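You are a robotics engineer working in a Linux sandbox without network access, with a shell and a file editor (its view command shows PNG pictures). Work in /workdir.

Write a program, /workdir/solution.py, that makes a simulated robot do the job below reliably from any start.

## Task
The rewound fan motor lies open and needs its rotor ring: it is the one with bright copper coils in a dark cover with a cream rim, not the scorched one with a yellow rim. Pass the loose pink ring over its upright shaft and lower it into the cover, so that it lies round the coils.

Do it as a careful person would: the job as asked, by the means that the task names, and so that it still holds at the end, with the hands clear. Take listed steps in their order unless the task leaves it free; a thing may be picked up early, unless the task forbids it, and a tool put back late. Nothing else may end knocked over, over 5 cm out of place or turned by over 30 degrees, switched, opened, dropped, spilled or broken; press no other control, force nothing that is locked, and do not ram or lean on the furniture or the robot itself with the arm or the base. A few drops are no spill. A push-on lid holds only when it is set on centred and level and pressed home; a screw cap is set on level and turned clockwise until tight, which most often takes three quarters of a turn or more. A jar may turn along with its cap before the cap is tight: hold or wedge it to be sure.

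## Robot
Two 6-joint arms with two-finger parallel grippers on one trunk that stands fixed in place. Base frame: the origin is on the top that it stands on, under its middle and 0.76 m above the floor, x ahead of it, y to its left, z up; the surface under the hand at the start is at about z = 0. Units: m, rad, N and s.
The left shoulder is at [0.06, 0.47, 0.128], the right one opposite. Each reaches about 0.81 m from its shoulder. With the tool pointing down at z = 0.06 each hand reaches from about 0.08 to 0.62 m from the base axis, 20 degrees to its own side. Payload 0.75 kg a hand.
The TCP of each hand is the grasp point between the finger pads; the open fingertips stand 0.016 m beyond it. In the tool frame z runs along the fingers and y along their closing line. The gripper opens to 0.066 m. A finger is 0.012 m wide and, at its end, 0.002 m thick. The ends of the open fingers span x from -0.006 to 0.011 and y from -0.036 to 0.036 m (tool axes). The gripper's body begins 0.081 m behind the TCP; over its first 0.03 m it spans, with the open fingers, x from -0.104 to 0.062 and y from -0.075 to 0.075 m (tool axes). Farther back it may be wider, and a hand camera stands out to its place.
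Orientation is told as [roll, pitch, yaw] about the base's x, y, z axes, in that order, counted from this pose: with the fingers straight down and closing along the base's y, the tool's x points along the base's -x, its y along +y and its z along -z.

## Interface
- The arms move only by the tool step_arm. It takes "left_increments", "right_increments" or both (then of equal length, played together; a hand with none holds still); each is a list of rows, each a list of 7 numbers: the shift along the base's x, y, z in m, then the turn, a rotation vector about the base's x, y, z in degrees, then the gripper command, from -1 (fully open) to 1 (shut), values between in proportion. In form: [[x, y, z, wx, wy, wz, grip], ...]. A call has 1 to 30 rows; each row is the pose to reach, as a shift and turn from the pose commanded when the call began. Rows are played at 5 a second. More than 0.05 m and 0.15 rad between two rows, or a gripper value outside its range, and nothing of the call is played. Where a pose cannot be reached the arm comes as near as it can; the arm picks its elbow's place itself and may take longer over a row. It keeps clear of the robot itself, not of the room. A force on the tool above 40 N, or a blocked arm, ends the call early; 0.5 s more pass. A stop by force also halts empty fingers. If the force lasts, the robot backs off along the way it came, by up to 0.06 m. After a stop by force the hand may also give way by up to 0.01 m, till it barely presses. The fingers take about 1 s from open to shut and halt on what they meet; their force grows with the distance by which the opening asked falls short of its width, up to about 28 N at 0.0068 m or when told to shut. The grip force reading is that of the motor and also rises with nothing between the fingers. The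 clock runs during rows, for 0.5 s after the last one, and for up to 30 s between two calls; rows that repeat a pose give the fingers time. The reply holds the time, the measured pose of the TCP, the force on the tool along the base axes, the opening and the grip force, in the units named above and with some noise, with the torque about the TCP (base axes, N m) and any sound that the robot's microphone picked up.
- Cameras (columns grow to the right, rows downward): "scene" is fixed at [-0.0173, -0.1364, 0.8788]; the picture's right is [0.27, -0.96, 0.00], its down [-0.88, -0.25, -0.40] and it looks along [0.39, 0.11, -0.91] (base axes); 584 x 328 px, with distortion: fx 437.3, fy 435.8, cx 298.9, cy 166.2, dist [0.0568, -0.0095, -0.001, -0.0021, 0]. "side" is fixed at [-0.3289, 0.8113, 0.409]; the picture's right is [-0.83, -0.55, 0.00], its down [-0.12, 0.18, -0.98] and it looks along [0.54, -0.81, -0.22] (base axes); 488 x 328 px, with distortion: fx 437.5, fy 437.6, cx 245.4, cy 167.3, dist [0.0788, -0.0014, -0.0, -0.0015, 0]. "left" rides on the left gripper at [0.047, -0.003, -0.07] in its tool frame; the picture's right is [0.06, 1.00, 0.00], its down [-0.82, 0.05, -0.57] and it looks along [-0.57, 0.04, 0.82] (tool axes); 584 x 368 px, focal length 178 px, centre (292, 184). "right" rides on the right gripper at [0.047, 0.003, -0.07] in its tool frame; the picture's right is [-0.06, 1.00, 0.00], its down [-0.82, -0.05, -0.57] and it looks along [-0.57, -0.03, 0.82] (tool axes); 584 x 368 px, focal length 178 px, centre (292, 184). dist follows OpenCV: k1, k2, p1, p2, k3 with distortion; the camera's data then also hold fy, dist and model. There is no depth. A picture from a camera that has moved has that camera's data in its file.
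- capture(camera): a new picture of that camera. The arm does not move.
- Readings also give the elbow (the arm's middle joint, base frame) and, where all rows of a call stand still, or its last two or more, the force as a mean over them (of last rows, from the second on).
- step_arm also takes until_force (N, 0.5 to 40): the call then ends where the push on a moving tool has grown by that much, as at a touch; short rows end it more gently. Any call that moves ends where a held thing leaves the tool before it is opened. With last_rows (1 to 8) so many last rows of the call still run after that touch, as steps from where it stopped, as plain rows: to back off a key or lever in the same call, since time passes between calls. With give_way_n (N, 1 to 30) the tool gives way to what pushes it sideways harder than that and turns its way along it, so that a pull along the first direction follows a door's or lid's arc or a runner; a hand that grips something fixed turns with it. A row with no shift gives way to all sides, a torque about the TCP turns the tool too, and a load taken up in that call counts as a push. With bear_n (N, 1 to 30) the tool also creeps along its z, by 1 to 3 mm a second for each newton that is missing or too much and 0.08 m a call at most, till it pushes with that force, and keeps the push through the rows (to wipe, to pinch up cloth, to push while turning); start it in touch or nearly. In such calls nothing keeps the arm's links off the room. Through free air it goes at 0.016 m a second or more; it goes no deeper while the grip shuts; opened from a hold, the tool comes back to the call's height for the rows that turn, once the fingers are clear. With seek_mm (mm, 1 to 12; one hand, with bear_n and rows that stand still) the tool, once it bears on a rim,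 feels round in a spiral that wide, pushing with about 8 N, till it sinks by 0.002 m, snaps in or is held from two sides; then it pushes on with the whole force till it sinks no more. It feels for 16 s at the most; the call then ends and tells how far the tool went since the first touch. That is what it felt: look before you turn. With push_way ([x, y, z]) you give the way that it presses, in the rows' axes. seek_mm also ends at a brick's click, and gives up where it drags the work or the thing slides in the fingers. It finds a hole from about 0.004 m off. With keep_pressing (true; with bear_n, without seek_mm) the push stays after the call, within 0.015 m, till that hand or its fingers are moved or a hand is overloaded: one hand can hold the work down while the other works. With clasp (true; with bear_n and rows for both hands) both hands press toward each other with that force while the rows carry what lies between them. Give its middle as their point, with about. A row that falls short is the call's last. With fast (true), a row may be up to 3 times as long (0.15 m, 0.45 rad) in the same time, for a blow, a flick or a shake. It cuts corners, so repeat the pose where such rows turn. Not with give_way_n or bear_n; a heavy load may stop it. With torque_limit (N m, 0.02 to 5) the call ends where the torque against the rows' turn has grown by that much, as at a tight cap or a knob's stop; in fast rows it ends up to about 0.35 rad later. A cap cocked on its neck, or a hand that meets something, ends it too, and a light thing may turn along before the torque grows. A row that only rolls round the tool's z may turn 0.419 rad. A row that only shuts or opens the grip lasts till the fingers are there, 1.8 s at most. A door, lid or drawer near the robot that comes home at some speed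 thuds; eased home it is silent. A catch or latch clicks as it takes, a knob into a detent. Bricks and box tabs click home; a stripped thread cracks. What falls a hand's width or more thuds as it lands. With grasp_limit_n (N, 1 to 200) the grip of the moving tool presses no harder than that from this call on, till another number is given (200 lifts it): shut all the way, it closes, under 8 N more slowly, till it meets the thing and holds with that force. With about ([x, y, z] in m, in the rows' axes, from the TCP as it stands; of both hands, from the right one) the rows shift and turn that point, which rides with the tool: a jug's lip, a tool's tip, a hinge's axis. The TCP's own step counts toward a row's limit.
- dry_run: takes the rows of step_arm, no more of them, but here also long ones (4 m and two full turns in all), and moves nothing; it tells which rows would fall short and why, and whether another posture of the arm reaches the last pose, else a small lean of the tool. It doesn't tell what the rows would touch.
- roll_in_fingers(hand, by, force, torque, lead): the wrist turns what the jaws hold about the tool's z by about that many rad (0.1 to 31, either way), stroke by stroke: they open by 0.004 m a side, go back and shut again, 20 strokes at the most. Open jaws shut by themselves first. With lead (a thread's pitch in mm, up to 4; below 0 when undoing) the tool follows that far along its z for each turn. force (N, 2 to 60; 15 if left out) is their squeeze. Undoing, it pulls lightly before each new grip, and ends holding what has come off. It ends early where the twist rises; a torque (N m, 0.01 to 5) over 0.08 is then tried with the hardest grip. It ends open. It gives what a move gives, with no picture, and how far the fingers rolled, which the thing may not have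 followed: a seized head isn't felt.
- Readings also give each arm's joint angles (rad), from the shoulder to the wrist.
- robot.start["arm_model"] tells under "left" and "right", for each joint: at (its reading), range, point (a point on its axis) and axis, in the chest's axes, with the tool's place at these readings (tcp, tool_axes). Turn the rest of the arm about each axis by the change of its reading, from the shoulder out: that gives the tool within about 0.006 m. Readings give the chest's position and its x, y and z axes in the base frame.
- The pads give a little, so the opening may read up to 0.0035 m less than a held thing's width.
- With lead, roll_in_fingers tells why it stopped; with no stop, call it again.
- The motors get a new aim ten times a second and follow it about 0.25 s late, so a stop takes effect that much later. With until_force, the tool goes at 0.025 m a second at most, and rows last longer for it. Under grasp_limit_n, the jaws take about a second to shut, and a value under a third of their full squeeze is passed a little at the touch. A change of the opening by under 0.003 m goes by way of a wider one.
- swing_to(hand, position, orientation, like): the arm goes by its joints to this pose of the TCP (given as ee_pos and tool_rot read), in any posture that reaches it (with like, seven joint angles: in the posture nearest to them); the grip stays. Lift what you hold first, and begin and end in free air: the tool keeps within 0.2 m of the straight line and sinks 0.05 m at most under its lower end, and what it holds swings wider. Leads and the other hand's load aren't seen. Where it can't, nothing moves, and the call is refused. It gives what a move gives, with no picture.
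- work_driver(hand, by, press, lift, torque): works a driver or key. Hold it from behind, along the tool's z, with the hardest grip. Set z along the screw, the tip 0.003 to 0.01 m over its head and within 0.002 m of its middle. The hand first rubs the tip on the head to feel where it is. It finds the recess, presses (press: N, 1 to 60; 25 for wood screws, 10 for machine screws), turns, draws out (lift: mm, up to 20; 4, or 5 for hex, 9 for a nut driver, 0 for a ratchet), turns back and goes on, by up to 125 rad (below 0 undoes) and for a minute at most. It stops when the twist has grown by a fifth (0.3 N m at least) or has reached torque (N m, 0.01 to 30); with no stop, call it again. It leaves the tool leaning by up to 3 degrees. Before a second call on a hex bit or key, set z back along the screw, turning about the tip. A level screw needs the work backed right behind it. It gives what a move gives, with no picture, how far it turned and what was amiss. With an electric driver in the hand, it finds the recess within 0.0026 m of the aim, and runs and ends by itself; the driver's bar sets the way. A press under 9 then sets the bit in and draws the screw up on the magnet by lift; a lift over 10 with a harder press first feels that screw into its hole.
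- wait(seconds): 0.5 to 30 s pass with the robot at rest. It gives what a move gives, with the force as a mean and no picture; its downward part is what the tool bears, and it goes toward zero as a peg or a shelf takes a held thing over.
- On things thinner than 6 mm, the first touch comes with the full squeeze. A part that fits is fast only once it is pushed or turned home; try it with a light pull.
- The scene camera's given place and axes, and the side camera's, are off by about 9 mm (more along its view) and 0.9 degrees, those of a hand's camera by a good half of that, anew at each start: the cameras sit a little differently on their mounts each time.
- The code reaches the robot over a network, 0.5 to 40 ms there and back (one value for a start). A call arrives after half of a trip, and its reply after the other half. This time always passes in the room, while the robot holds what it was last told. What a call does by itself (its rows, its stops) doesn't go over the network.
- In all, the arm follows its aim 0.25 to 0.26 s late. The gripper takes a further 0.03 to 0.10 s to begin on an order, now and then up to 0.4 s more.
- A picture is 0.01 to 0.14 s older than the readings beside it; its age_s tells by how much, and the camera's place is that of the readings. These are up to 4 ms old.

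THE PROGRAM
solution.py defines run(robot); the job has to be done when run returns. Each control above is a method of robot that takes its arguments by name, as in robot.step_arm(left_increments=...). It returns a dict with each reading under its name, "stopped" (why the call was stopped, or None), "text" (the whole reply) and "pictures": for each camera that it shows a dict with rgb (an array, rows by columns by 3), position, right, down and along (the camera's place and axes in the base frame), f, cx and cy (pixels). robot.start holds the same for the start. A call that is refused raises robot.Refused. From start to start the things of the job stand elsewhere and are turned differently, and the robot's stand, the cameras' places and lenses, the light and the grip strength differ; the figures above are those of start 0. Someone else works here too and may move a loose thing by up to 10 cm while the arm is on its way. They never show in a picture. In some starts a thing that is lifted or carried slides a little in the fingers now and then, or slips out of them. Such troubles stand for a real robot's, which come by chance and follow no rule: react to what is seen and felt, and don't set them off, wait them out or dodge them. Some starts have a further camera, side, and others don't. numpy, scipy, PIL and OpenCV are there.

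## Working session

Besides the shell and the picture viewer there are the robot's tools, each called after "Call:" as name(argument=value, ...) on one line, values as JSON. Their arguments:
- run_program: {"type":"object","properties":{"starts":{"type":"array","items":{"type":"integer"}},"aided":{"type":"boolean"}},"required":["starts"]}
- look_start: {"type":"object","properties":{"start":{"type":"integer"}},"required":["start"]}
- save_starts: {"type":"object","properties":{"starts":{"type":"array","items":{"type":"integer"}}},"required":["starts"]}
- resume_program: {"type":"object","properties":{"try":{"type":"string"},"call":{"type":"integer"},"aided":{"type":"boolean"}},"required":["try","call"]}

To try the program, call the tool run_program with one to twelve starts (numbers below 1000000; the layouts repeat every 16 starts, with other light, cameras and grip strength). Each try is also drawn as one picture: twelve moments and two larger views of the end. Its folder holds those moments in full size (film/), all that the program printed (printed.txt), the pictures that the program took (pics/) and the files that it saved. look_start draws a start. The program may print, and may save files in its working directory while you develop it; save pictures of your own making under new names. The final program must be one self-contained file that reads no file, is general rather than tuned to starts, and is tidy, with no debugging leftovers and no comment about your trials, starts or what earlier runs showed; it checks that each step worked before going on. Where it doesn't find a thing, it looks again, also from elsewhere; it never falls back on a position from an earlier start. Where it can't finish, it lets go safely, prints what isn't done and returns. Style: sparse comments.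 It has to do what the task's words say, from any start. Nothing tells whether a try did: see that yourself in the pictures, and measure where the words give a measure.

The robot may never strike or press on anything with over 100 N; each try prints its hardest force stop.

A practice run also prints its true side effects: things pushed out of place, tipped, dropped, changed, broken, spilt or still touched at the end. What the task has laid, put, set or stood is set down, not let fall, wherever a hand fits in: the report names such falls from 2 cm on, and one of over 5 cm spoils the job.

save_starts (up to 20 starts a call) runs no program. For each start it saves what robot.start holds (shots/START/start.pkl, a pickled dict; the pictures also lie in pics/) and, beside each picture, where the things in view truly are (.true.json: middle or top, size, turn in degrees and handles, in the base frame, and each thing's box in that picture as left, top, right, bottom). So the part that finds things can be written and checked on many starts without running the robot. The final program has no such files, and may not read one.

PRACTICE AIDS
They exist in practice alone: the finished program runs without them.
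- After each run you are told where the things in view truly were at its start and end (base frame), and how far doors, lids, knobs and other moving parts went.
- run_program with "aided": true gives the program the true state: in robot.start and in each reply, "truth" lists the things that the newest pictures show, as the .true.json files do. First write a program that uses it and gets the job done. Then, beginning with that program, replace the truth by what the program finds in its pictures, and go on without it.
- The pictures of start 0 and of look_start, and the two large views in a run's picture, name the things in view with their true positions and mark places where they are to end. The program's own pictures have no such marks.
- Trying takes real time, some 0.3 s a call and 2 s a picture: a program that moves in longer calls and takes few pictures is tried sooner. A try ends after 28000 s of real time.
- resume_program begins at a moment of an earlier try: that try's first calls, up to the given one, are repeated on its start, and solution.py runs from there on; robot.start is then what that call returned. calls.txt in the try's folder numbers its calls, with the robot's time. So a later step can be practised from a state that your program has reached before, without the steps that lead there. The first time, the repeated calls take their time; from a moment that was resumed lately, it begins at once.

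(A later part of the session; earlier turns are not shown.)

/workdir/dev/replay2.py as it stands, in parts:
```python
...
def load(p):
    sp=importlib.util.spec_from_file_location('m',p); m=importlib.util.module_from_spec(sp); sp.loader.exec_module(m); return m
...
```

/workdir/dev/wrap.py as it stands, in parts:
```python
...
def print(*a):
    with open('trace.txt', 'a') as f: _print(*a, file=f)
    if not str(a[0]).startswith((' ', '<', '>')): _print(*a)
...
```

Call:
run_program(starts=[4800,4903,5001,5114,5212,5309,5406,5503])

```text
start 4800: the program ran to its end; ended at 167 s after 95 calls; force stops 0; side effects: none; picture: runs/036_start4800/film.png
truly, at the start (base frame, m): old fan rotor ring middle [0.351, -0.204, 0.012], turned 89.0 degrees; rewound fan bottom cover middle [0.34, 0.02, 0.018], turned 90.0 degrees; rewound fan stator middle [0.34, 0.02, 0.077], turned 90.0 degrees; grey fan top cover middle [0.308, 0.322, 0.073], turned 130.0 degrees; grey fan stator middle [0.308, 0.322, 0.093], turned 130.0 degrees; thin screwdriver middle [0.471, 0.076, 0.006], turned -143.0 degrees; plastic tub middle [0.35, -0.41, 0.043], turned 90.0 degrees; hexagonal pot middle [0.493, 0.165, 0.02], turned 96.0 degrees; grey fan bottom cover middle [0.308, 0.322, 0.034], turned 130.0 degrees; combination pliers handle middle [0.419, 0.258, 0.007], turned to 0.0 degrees (shut 0.0, open 32.0); combination pliers middle [0.401, 0.264, 0.007], turned -144.0 degrees; slot insulating paper middle [0.5, -0.212, 0.0]; finned motor housing middle [0.592, -0.085, 0.067], turned 90.0 degrees; leather wallet middle [0.528, -0.312, 0.014], turned 76.0 degrees; short screwdriver middle [0.474, 0.252, 0.01], turned -128.0 degrees; notebook middle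 [0.34, 0.359, 0.008], turned 50.0 degrees
truly, at the end (base frame, m): old fan rotor ring middle [0.339, 0.022, 0.032], turned 79.0 degrees; rewound fan bottom cover middle [0.34, 0.022, 0.018], turned 91.0 degrees; grey fan top cover middle [0.308, 0.322, 0.073], turned 130.0 degrees; grey fan stator middle [0.308, 0.322, 0.093], turned 130.0 degrees; grey fan bottom cover middle [0.308, 0.322, 0.034], turned 130.0 degrees; plastic tub middle [0.35, -0.41, 0.043], turned 90.0 degrees; notebook middle [0.34, 0.359, 0.008], turned 50.0 degrees; combination pliers middle [0.401, 0.264, 0.007], turned -144.0 degrees; combination pliers handle middle [0.419, 0.258, 0.007], turned to 0.0 degrees (shut 0.0, open 32.0); steel scale pan middle [0.41, 0.496, 0.056], turned 90.0 degrees; wire scale middle [0.343, 0.525, 0.017], turned 70.0 degrees; pin punch middle [0.46, 0.35, 0.004], turned -137.0 degrees; short screwdriver middle [0.474, 0.252, 0.01], turned -128.0 degrees; old capacitor middle [0.478, 0.44, 0.01], turned 62.0 degrees; leather wallet middle [0.528, -0.312, 0.014], turned 76.0 degrees; slot insulating paper middle [0.5, -0.212, 0.0]
truly, parts that move: combination pliers handle turns from 0 (shut) to 32 (open) degrees: 0 at the start, 0 to 0 on the way, 0 at the end; tare key slides from 0 (shut) to 2 (open) mm: -0 at the start, -0 to -0 on the way, -0 at the end
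Done: the ring lies in the cover, round the coils.

start 4903: the program ran to its end; ended at 119 s after 74 calls; force stops 0; side effects: none; picture: runs/036_start4903/film.png
truly, at the start (base frame, m): old fan rotor ring middle [0.281, -0.229, 0.012], turned -118.0 degrees; rewound fan bottom cover middle [0.34, 0.02, 0.018], turned 90.0 degrees; rewound fan stator middle [0.34, 0.02, 0.077], turned 90.0 degrees; plastic tub middle [0.35, -0.41, 0.043], turned 90.0 degrees; grey fan top cover middle [0.308, 0.322, 0.073], turned 130.0 degrees; hexagonal pot middle [0.493, 0.165, 0.02], turned 96.0 degrees; thin screwdriver middle [0.471, 0.076, 0.006], turned -143.0 degrees; grey fan stator middle [0.308, 0.322, 0.093], turned 130.0 degrees; combination pliers handle middle [0.419, 0.258, 0.007], turned to 0.0 degrees (shut 0.0, open 32.0); combination pliers middle [0.401, 0.264, 0.007], turned -144.0 degrees; grey fan bottom cover middle [0.308, 0.322, 0.034], turned 130.0 degrees; slot insulating paper middle [0.5, -0.212, 0.0]; leather wallet middle [0.528, -0.312, 0.014], turned 76.0 degrees; short screwdriver middle [0.474, 0.252, 0.01], turned -128.0 degrees; notebook middle [0.34, 0.359, 0.008], turned 50.0 degrees; finned motor housing middle [0.592, -0.085, 0.067], turned 90.0 degrees
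truly, at the end (base frame, m): old fan rotor ring middle [0.341, 0.02, 0.032], turned -141.0 degrees; rewound fan bottom cover middle [0.341, 0.019, 0.018], turned 90.0 degrees; grey fan top cover middle [0.308, 0.322, 0.073], turned 130.0 degrees; grey fan stator middle [0.308, 0.322, 0.093], turned 130.0 degrees; grey fan bottom cover middle [0.308, 0.322, 0.034], turned 130.0 degrees; plastic tub middle [0.35, -0.41, 0.043], turned 90.0 degrees; notebook middle [0.34, 0.359, 0.008], turned 50.0 degrees; combination pliers middle [0.401, 0.264, 0.007], turned -144.0 degrees; combination pliers handle middle [0.419, 0.258, 0.007], turned to 0.0 degrees (shut 0.0, open 32.0); steel scale pan middle [0.41, 0.496, 0.056], turned 90.0 degrees; wire scale middle [0.343, 0.525, 0.017], turned 70.0 degrees; pin punch middle [0.46, 0.35, 0.004], turned -137.0 degrees; short screwdriver middle [0.474, 0.252, 0.01], turned -128.0 degrees; old capacitor middle [0.478, 0.44, 0.01], turned 62.0 degrees; leather wallet middle [0.528, -0.312, 0.014], turned 76.0 degrees; hexagonal pot middle [0.493, 0.165, 0.02], turned 96.0 degrees
truly, parts that move: combination pliers handle turns from 0 (shut) to 32 (open) degrees: 0 at the start, 0 to 0 on the way, 0 at the end; tare key slides from 0 (shut) to 2 (open) mm: -0 at the start, -0 to -0 on the way, -0 at the end
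Done: the ring lies in the cover, round the coils.

start 5001: the program ran to its end; ended at 143 s after 88 calls; force stops 0; side effects: none; picture: runs/036_start5001/film.png
truly, at the start (base frame, m): old fan rotor ring middle [0.306, -0.132, 0.012], turned -89.0 degrees; rewound fan bottom cover middle [0.29, 0.07, 0.018], turned 90.0 degrees; rewound fan stator middle [0.29, 0.07, 0.077], turned 90.0 degrees; thin screwdriver middle [0.421, 0.126, 0.006], turned -143.0 degrees; hexagonal pot middle [0.443, 0.215, 0.02], turned 96.0 degrees; slot insulating paper middle [0.45, -0.162, 0.0]; plastic tub middle [0.3, -0.36, 0.043], turned 90.0 degrees; leather wallet middle [0.478, -0.262, 0.014], turned 76.0 degrees; finned motor housing middle [0.542, -0.035, 0.067], turned 90.0 degrees; combination pliers handle middle [0.369, 0.308, 0.007], turned to 0.0 degrees (shut 0.0, open 32.0); combination pliers middle [0.351, 0.314, 0.007], turned -144.0 degrees; grey fan top cover middle [0.258, 0.372, 0.073], turned 130.0 degrees; short screwdriver middle [0.424, 0.302, 0.01], turned -128.0 degrees; grey fan stator middle [0.258, 0.372, 0.093], turned 130.0 degrees; grey fan bottom cover middle [0.258, 0.372, 0.034], turned 130.0 degrees; old fan top cover middle [0.603, 0.218, 0.057], turned 90.0 degrees
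truly, at the end (base frame, m): old fan rotor ring middle [0.291, 0.069, 0.032], turned -126.0 degrees; rewound fan bottom cover middle [0.291, 0.068, 0.018], turned 90.0 degrees; grey fan top cover middle [0.258, 0.372, 0.073], turned 130.0 degrees; grey fan stator middle [0.258, 0.372, 0.093], turned 130.0 degrees; grey fan bottom cover middle [0.258, 0.372, 0.034], turned 130.0 degrees; plastic tub middle [0.3, -0.36, 0.043], turned 90.0 degrees; notebook middle [0.29, 0.409, 0.008], turned 50.0 degrees; combination pliers middle [0.351, 0.314, 0.007], turned -144.0 degrees; combination pliers handle middle [0.369, 0.308, 0.007], turned to 0.0 degrees (shut 0.0, open 32.0); pin punch middle [0.41, 0.4, 0.004], turned -137.0 degrees; short screwdriver middle [0.424, 0.302, 0.01], turned -128.0 degrees; steel scale pan middle [0.36, 0.546, 0.056], turned 90.0 degrees; hexagonal pot middle [0.443, 0.215, 0.02], turned 96.0 degrees; rewound fan stator middle [0.291, 0.068, 0.078], turned 90.0 degrees; leather wallet middle [0.478, -0.262, 0.014], turned 76.0 degrees; wire scale middle [0.293, 0.575, 0.017], turned 70.0 degrees
truly, parts that move: combination pliers handle turns from 0 (shut) to 32 (open) degrees: 0 at the start, 0 to 0 on the way, 0 at the end
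Done: the ring lies in the cover, round the coils.

start 5114: the program ran to its end; ended at 110 s after 61 calls; force stops 0; side effects: none; picture: runs/036_start5114/film.png
truly, at the start (base frame, m): old fan rotor ring middle [0.204, -0.101, 0.012], turned -99.0 degrees; rewound fan bottom cover middle [0.34, 0.12, 0.018], turned 90.0 degrees; rewound fan stator middle [0.34, 0.12, 0.077], turned 90.0 degrees; slot insulating paper middle [0.5, -0.112, 0.0]; plastic tub middle [0.35, -0.31, 0.043], turned 90.0 degrees; finned motor housing middle [0.592, 0.015, 0.067], turned 90.0 degrees; leather wallet middle [0.528, -0.212, 0.014], turned 76.0 degrees; grey fan top cover middle [0.308, 0.422, 0.073], turned 130.0 degrees; grey fan stator middle [0.308, 0.422, 0.093], turned 130.0 degrees; thin screwdriver middle [0.471, 0.176, 0.006], turned -143.0 degrees; hexagonal pot middle [0.493, 0.265, 0.02], turned 96.0 degrees; grey fan bottom cover middle [0.308, 0.422, 0.034], turned 130.0 degrees; combination pliers handle middle [0.419, 0.358, 0.007], turned to 0.0 degrees (shut 0.0, open 32.0); combination pliers middle [0.401, 0.364, 0.007], turned -144.0 degrees; short screwdriver middle [0.474, 0.352, 0.01], turned -128.0 degrees; notebook middle [0.34, 0.459, 0.008], turned 50.0 degrees
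truly, at the end (base frame, m): old fan rotor ring middle [0.34, 0.12, 0.032], turned -89.0 degrees; rewound fan bottom cover middle [0.34, 0.12, 0.018], turned 90.0 degrees; grey fan top cover middle [0.308, 0.422, 0.073], turned 130.0 degrees; plastic tub middle [0.35, -0.31, 0.043], turned 90.0 degrees; grey fan bottom cover middle [0.308, 0.422, 0.034], turned 130.0 degrees; notebook middle [0.34, 0.459, 0.008], turned 50.0 degrees; combination pliers middle [0.401, 0.364, 0.007], turned -144.0 degrees; combination pliers handle middle [0.419, 0.358, 0.007], turned to 0.0 degrees (shut 0.0, open 32.0); rewound fan stator middle [0.34, 0.12, 0.077], turned 90.0 degrees; hexagonal pot middle [0.493, 0.265, 0.02], turned 96.0 degrees; short screwdriver middle [0.474, 0.352, 0.01], turned -128.0 degrees; pin punch middle [0.46, 0.45, 0.004], turned -137.0 degrees; thin screwdriver middle [0.471, 0.176, 0.006], turned -143.0 degrees; steel scale pan middle [0.41, 0.596, 0.056], turned 90.0 degrees; parts tray middle [0.43, -0.55, 0.013], turned 90.0 degrees; leather wallet middle [0.528, -0.212, 0.014], turned 76.0 degrees
truly, parts that move: combination pliers handle turns from 0 (shut) to 32 (open) degrees: 0 at the start, 0 to 0 on the way, 0 at the end
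Done: the ring lies in the cover, round the coils.

start 5212: the program ran to its end; ended at 124 s after 83 calls; force stops 0; side effects: none; picture: runs/036_start5212/film.png
truly, at the start (base frame, m): old fan rotor ring middle [0.262, -0.187, 0.012], turned -100.0 degrees; rewound fan bottom cover middle [0.29, 0.02, 0.018], turned 90.0 degrees; rewound fan stator middle [0.29, 0.02, 0.077], turned 90.0 degrees; plastic tub middle [0.3, -0.41, 0.043], turned 90.0 degrees; leather wallet middle [0.478, -0.312, 0.014], turned 76.0 degrees; thin screwdriver middle [0.421, 0.076, 0.006], turned -143.0 degrees; hexagonal pot middle [0.443, 0.165, 0.02], turned 96.0 degrees; slot insulating paper middle [0.45, -0.212, 0.0]; combination pliers handle middle [0.369, 0.258, 0.007], turned to 0.0 degrees (shut 0.0, open 32.0); finned motor housing middle [0.542, -0.085, 0.067], turned 90.0 degrees; combination pliers middle [0.351, 0.264, 0.007], turned -144.0 degrees; short screwdriver middle [0.424, 0.252, 0.01], turned -128.0 degrees; grey fan top cover middle [0.258, 0.322, 0.073], turned 130.0 degrees; grey fan stator middle [0.258, 0.322, 0.093], turned 130.0 degrees; burnt fan stator middle [0.56, -0.47, 0.077], turned 110.0 degrees; old fan top cover middle [0.603, 0.168, 0.057], turned 90.0 degrees
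truly, at the end (base frame, m): old fan rotor ring middle [0.292, 0.019, 0.032], turned -124.0 degrees; rewound fan bottom cover middle [0.291, 0.02, 0.018], turned 90.0 degrees; grey fan top cover middle [0.258, 0.322, 0.073], turned 130.0 degrees; grey fan stator middle [0.258, 0.322, 0.093], turned 130.0 degrees; grey fan bottom cover middle [0.258, 0.322, 0.034], turned 130.0 degrees; plastic tub middle [0.3, -0.41, 0.043], turned 90.0 degrees; notebook middle [0.29, 0.359, 0.008], turned 50.0 degrees; combination pliers middle [0.351, 0.264, 0.007], turned -144.0 degrees; combination pliers handle middle [0.369, 0.258, 0.007], turned to 0.0 degrees (shut 0.0, open 32.0); steel scale pan middle [0.36, 0.496, 0.056], turned 90.0 degrees; pin punch middle [0.41, 0.35, 0.004], turned -137.0 degrees; wire scale middle [0.293, 0.525, 0.017], turned 70.0 degrees; short screwdriver middle [0.424, 0.252, 0.01], turned -128.0 degrees; old capacitor middle [0.428, 0.44, 0.01], turned 62.0 degrees; tare key middle [0.204, 0.558, 0.021], slid to -0.0 (shut 0.0, open 0.002); leather wallet middle [0.478, -0.312, 0.014], turned 76.0 degrees
truly, parts that move: combination pliers handle turns from 0 (shut) to 32 (open) degrees: 0 at the start, 0 to 0 on the way, 0 at the end; tare key slides from 0 (shut) to 2 (open) mm: -0 at the start, -0 to -0 on the way, -0 at the end
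Done: the ring lies in the cover, round the coils.

start 5309: the program ran to its end; ended at 115 s after 78 calls; force stops 0; side effects: none; picture: runs/036_start5309/film.png
truly, at the start (base frame, m): old fan rotor ring middle [0.267, -0.175, 0.012], turned -65.0 degrees; rewound fan bottom cover middle [0.34, 0.07, 0.018], turned 90.0 degrees; rewound fan stator middle [0.34, 0.07, 0.077], turned 90.0 degrees; grey fan top cover middle [0.308, 0.372, 0.073], turned 130.0 degrees; hexagonal pot middle [0.493, 0.215, 0.02], turned 96.0 degrees; thin screwdriver middle [0.471, 0.126, 0.006], turned -143.0 degrees; slot insulating paper middle [0.5, -0.162, 0.0]; grey fan stator middle [0.308, 0.372, 0.093], turned 130.0 degrees; combination pliers handle middle [0.419, 0.308, 0.007], turned to 0.0 degrees (shut 0.0, open 32.0); combination pliers middle [0.401, 0.314, 0.007], turned -144.0 degrees; grey fan bottom cover middle [0.308, 0.372, 0.034], turned 130.0 degrees; plastic tub middle [0.35, -0.36, 0.043], turned 90.0 degrees; finned motor housing middle [0.592, -0.035, 0.067], turned 90.0 degrees; leather wallet middle [0.528, -0.262, 0.014], turned 76.0 degrees; short screwdriver middle [0.474, 0.302, 0.01], turned -128.0 degrees; notebook middle [0.34, 0.409, 0.008], turned 50.0 degrees
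truly, at the end (base frame, m): old fan rotor ring middle [0.341, 0.069, 0.032], turned -90.0 degrees; rewound fan bottom cover middle [0.341, 0.069, 0.018], turned 89.0 degrees; grey fan top cover middle [0.308, 0.372, 0.073], turned 130.0 degrees; grey fan stator middle [0.308, 0.372, 0.093], turned 130.0 degrees; grey fan bottom cover middle [0.308, 0.372, 0.034], turned 130.0 degrees; plastic tub middle [0.35, -0.36, 0.043], turned 90.0 degrees; notebook middle [0.34, 0.409, 0.008], turned 50.0 degrees; combination pliers middle [0.401, 0.314, 0.007], turned -144.0 degrees; combination pliers handle middle [0.419, 0.308, 0.007], turned to 0.0 degrees (shut 0.0, open 32.0); pin punch middle [0.46, 0.4, 0.004], turned -137.0 degrees; steel scale pan middle [0.41, 0.546, 0.056], turned 90.0 degrees; short screwdriver middle [0.474, 0.302, 0.01], turned -128.0 degrees; rewound fan stator middle [0.341, 0.069, 0.077], turned 89.0 degrees; wire scale middle [0.343, 0.575, 0.017], turned 70.0 degrees; hexagonal pot middle [0.493, 0.215, 0.02], turned 96.0 degrees; tare key middle [0.254, 0.608, 0.021], slid to -0.0 (shut 0.0, open 0.002)
truly, parts that move: combination pliers handle turns from 0 (shut) to 32 (open) degrees: 0 at the start, 0 to 0 on the way, 0 at the end; tare key slides from 0 (shut) to 2 (open) mm: -0 at the start, -0 to -0 on the way, -0 at the end
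Done: the ring lies in the cover, round the coils.

start 5406: the program ran to its end; ended at 114 s after 75 calls; force stops 0; side effects: none; picture: runs/036_start5406/film.png
truly, at the start (base frame, m): old fan rotor ring middle [0.292, -0.18, 0.012], turned 155.0 degrees; rewound fan bottom cover middle [0.34, 0.07, 0.018], turned 90.0 degrees; rewound fan stator middle [0.34, 0.07, 0.077], turned 90.0 degrees; plastic tub middle [0.35, -0.36, 0.043], turned 90.0 degrees; slot insulating paper middle [0.5, -0.162, 0.0]; thin screwdriver middle [0.471, 0.126, 0.006], turned -143.0 degrees; hexagonal pot middle [0.493, 0.215, 0.02], turned 96.0 degrees; leather wallet middle [0.528, -0.262, 0.014], turned 76.0 degrees; finned motor housing middle [0.592, -0.035, 0.067], turned 90.0 degrees; grey fan top cover middle [0.308, 0.372, 0.073], turned 130.0 degrees; combination pliers handle middle [0.419, 0.308, 0.007], turned to 0.0 degrees (shut 0.0, open 32.0); grey fan stator middle [0.308, 0.372, 0.093], turned 130.0 degrees; combination pliers middle [0.401, 0.314, 0.007], turned -144.0 degrees; grey fan bottom cover middle [0.308, 0.372, 0.034], turned 130.0 degrees; short screwdriver middle [0.474, 0.302, 0.01], turned -128.0 degrees; old fan top cover middle [0.653, 0.218, 0.057], turned 90.0 degrees
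truly, at the end (base frame, m): old fan rotor ring middle [0.341, 0.071, 0.032], turned 145.0 degrees; rewound fan bottom cover middle [0.341, 0.071, 0.018], turned 90.0 degrees; grey fan top cover middle [0.308, 0.372, 0.073], turned 130.0 degrees; grey fan stator middle [0.308, 0.372, 0.093], turned 130.0 degrees; grey fan bottom cover middle [0.308, 0.372, 0.034], turned 130.0 degrees; plastic tub middle [0.35, -0.36, 0.043], turned 90.0 degrees; notebook middle [0.34, 0.409, 0.008], turned 50.0 degrees; combination pliers middle [0.401, 0.314, 0.007], turned -144.0 degrees; combination pliers handle middle [0.419, 0.308, 0.007], turned to 0.0 degrees (shut 0.0, open 32.0); pin punch middle [0.46, 0.4, 0.004], turned -137.0 degrees; rewound fan stator middle [0.341, 0.071, 0.077], turned 90.0 degrees; steel scale pan middle [0.41, 0.546, 0.056], turned 90.0 degrees; short screwdriver middle [0.474, 0.302, 0.01], turned -128.0 degrees; hexagonal pot middle [0.493, 0.215, 0.02], turned 96.0 degrees; wire scale middle [0.343, 0.575, 0.017], turned 70.0 degrees; leather wallet middle [0.528, -0.262, 0.014], turned 76.0 degrees
truly, parts that move: combination pliers handle turns from 0 (shut) to 32 (open) degrees: 0 at the start, 0 to 0 on the way, 0 at the end
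Done: the ring lies in the cover, round the coils.

start 5503: the program ran to its end; ended at 117 s after 79 calls; force stops 0; side effects: none; picture: runs/036_start5503/film.png
truly, at the start (base frame, m): old fan rotor ring middle [0.215, -0.177, 0.012], turned 145.0 degrees; rewound fan bottom cover middle [0.34, 0.07, 0.018], turned 90.0 degrees; rewound fan stator middle [0.34, 0.07, 0.077], turned 90.0 degrees; thin screwdriver middle [0.471, 0.126, 0.006], turned -143.0 degrees; hexagonal pot middle [0.493, 0.215, 0.02], turned 96.0 degrees; combination pliers handle middle [0.419, 0.308, 0.007], turned to 0.0 degrees (shut 0.0, open 32.0); grey fan top cover middle [0.308, 0.372, 0.073], turned 130.0 degrees; combination pliers middle [0.401, 0.314, 0.007], turned -144.0 degrees; slot insulating paper middle [0.5, -0.162, 0.0]; grey fan stator middle [0.308, 0.372, 0.093], turned 130.0 degrees; plastic tub middle [0.35, -0.36, 0.043], turned 90.0 degrees; grey fan bottom cover middle [0.308, 0.372, 0.034], turned 130.0 degrees; finned motor housing middle [0.592, -0.035, 0.067], turned 90.0 degrees; short screwdriver middle [0.474, 0.302, 0.01], turned -128.0 degrees; leather wallet middle [0.528, -0.262, 0.014], turned 76.0 degrees; notebook middle [0.34, 0.409, 0.008], turned 50.0 degrees
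truly, at the end (base frame, m): old fan rotor ring middle [0.34, 0.071, 0.032], turned 124.0 degrees; rewound fan bottom cover middle [0.341, 0.071, 0.018], turned 92.0 degrees; grey fan top cover middle [0.308, 0.372, 0.073], turned 130.0 degrees; grey fan stator middle [0.308, 0.372, 0.093], turned 130.0 degrees; grey fan bottom cover middle [0.308, 0.372, 0.034], turned 130.0 degrees; plastic tub middle [0.35, -0.36, 0.043], turned 90.0 degrees; notebook middle [0.34, 0.409, 0.008], turned 50.0 degrees; combination pliers middle [0.401, 0.314, 0.007], turned -144.0 degrees; combination pliers handle middle [0.419, 0.308, 0.007], turned to 0.0 degrees (shut 0.0, open 32.0); pin punch middle [0.46, 0.4, 0.004], turned -137.0 degrees; steel scale pan middle [0.41, 0.546, 0.056], turned 90.0 degrees; rewound fan stator middle [0.341, 0.071, 0.077], turned 92.0 degrees; short screwdriver middle [0.474, 0.302, 0.01], turned -128.0 degrees; wire scale middle [0.343, 0.575, 0.017], turned 70.0 degrees; hexagonal pot middle [0.493, 0.215, 0.02], turned 96.0 degrees; tare key middle [0.254, 0.608, 0.021], slid to -0.0 (shut 0.0, open 0.002)
truly, parts that move: combination pliers handle turns from 0 (shut) to 32 (open) degrees: 0 at the start, 0 to 0 on the way, 0 at the end; tare key slides from 0 (shut) to 2 (open) mm: -0 at the start, -0 to -0 on the way, -0 at the end
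Done: the ring lies in the cover, round the coils.
```

```bash
cd /workdir; python - <<'EOF'
import glob,json
for run in sorted(glob.glob('runs/035_*')+glob.glob('runs/036_*')):
    o=[]
    for p in sorted(glob.glob(run+'/pics/*.json')):
        n,h=p.split('/')[-1].split('.')[0].split('_')
        if n=='000' or 'true' in p: continue
        z=json.load(open(p))['position'][2]
        o.append('S' if h=='scene' else '%s%d'%(h[0],round(z*100-6)))
    print(run[-4:],' '.join(o))
EOF
cmp solution.py runs/036_start5503/solution.py && echo same; awk 'length>120' solution.py | wc -l; grep -c "#" solution.py
```

```text
4011 S r24 r14 r8 l11 r11 l8 r7 l3 r3 l3 r3 l10 r12 l22 r22 l21 r21 l15 r15 l11 r11 l9 r9 l8 r9 l6 r7 r7 l18 r17
4102 S r24 r14 r9 S r24 l11 r11 l7 r7 l3 r3 l3 r3 l10 r10 l20 r21 l21 r20 l15 r12 l11 r11 l9 r8 l9 r8 l7 l7 r7 r7 l17 r17
4200 S r24 r14 r8 l11 r11 l7 r7 l3 r3 l3 r3 l10 r10 l21 r22 l22 r21 l15 r14 l11 r10 l9 r9 l7 r7 l17 r16
4307 S r24 r14 r9 S r24 r14 r8 l12 r11 l7 r7 l3 r3 l3 r3 l10 r10 l21 r22 l21 r21 l15 r13 l11 l10 r12 l9 r10 l9 r10 l9 r9 l7 r7 l17 r17
4401 S r24 r14 r8 l12 r11 l7 r7 l3 r3 l3 r3 l10 r11 l21 r22 l21 r21 l15 r14 l12 r11 l9 r9 l9 r9 l9 r8 l8 r8 l8 r8 l8 r7 l7 r7 l17 r17
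4514 S r24 r14 r8 l11 r12 l7 r7 l3 r3 l3 r3 l9 r11 l20 r21 l22 r21 l15 r14 l12 r11 l10 r9 l9 r9 l7 r7 l18 r17
4612 S r24 r14 r9 l12 r11 l8 r7 l3 r3 l3 r3 l10 r11 l20 r22 l21 r21 l14 r14 l12 r11 l10 r9 l9 r8 l8 r8 l7 r7 l18 r17
4709 S r24 r14 r8 l11 r11 l8 r7 l3 r3 l3 r3 l10 r11 l20 r21 l21 r21 l14 r14 l12 r11 l10 r9 l9 r8 l7 r7 l17 r17
4800 S r24 r14 r8 S r24 r14 r8 l11 r12 l7 r7 l3 r3 l3 r3 l11 r12 l21 r22 l21 r21 l14 r13 r13 l12 r11 l10 r10 r9 l8 r9 r8 l6 r7 r7 l18 r18
4903 S r24 r14 r9 l12 r12 l7 r7 l3 r3 l3 r3 l10 r11 l21 r22 l21 r21 l14 r14 l12 r11 l10 r9 l9 r9 l6 r7 l18 r18
5001 S r24 r14 r8 l12 r11 l6 r7 l3 r3 l3 r3 l9 r11 l20 r22 l20 r21 l15 r15 l11 r11 l9 r9 l8 r9 l7 r8 l7 r8 l7 r7 l7 l7 r7 l17 r17
5114 S r24 l12 r11 l7 r7 l3 r3 l3 r3 l9 r10 l20 r20 l21 r20 l15 r12 r12 l11 r10 l9 r10 l9 r9 l7 l6 r7 l18 r16
5212 S r24 r14 r8 l12 r11 l7 r7 l3 r3 l3 r3 l9 r11 l21 r22 l22 r21 l15 r15 l11 r11 l9 r10 l9 r9 l8 r9 l8 r9 l6 r7 l17 r18
5309 S r24 r14 r8 l12 r11 l7 r7 l3 r3 l3 r3 l9 r11 l20 r21 l21 r21 l16 r14 r14 l11 r12 l10 r10 l9 r9 l7 l7 r7 l17 r18
5406 S r24 r14 r8 S r24 l11 r11 l7 r7 l3 r3 l3 r3 l9 r11 l21 r22 l22 r21 l16 r14 l12 r11 l10 r10 l9 r9 l7 r7 l17 r17
5503 S r24 r14 r8 l11 r11 l7 r7 l3 r3 l3 r3 l10 l10 r11 l21 l21 r22 l22 l22 r21 l16 r13 l12 r11 l10 r9 l10 r9 l7 r7 r7 l17 r17
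same
0
12
```

View /workdir/runs/036_start4800/film.png

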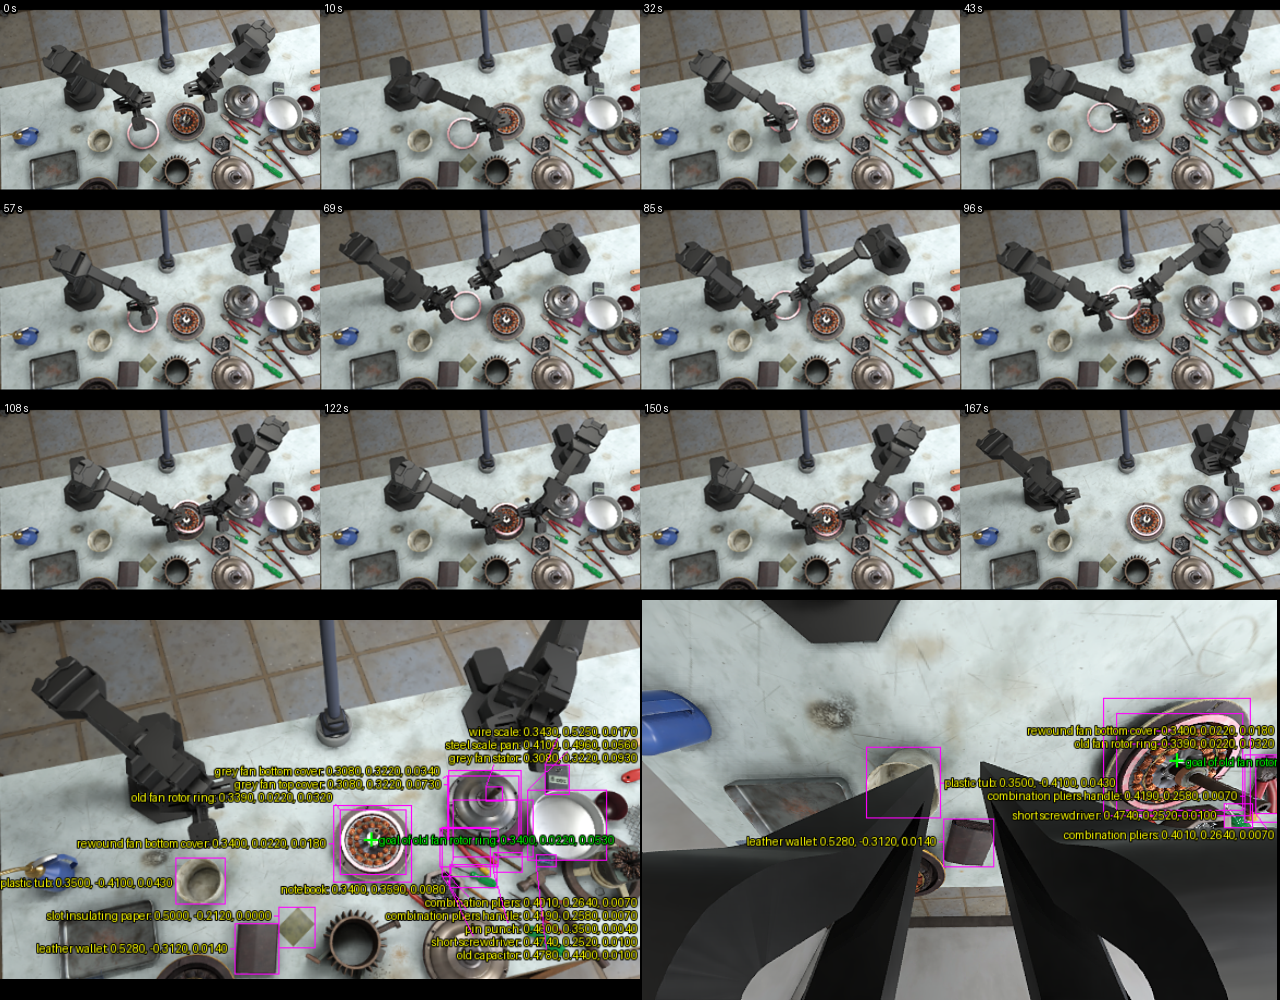

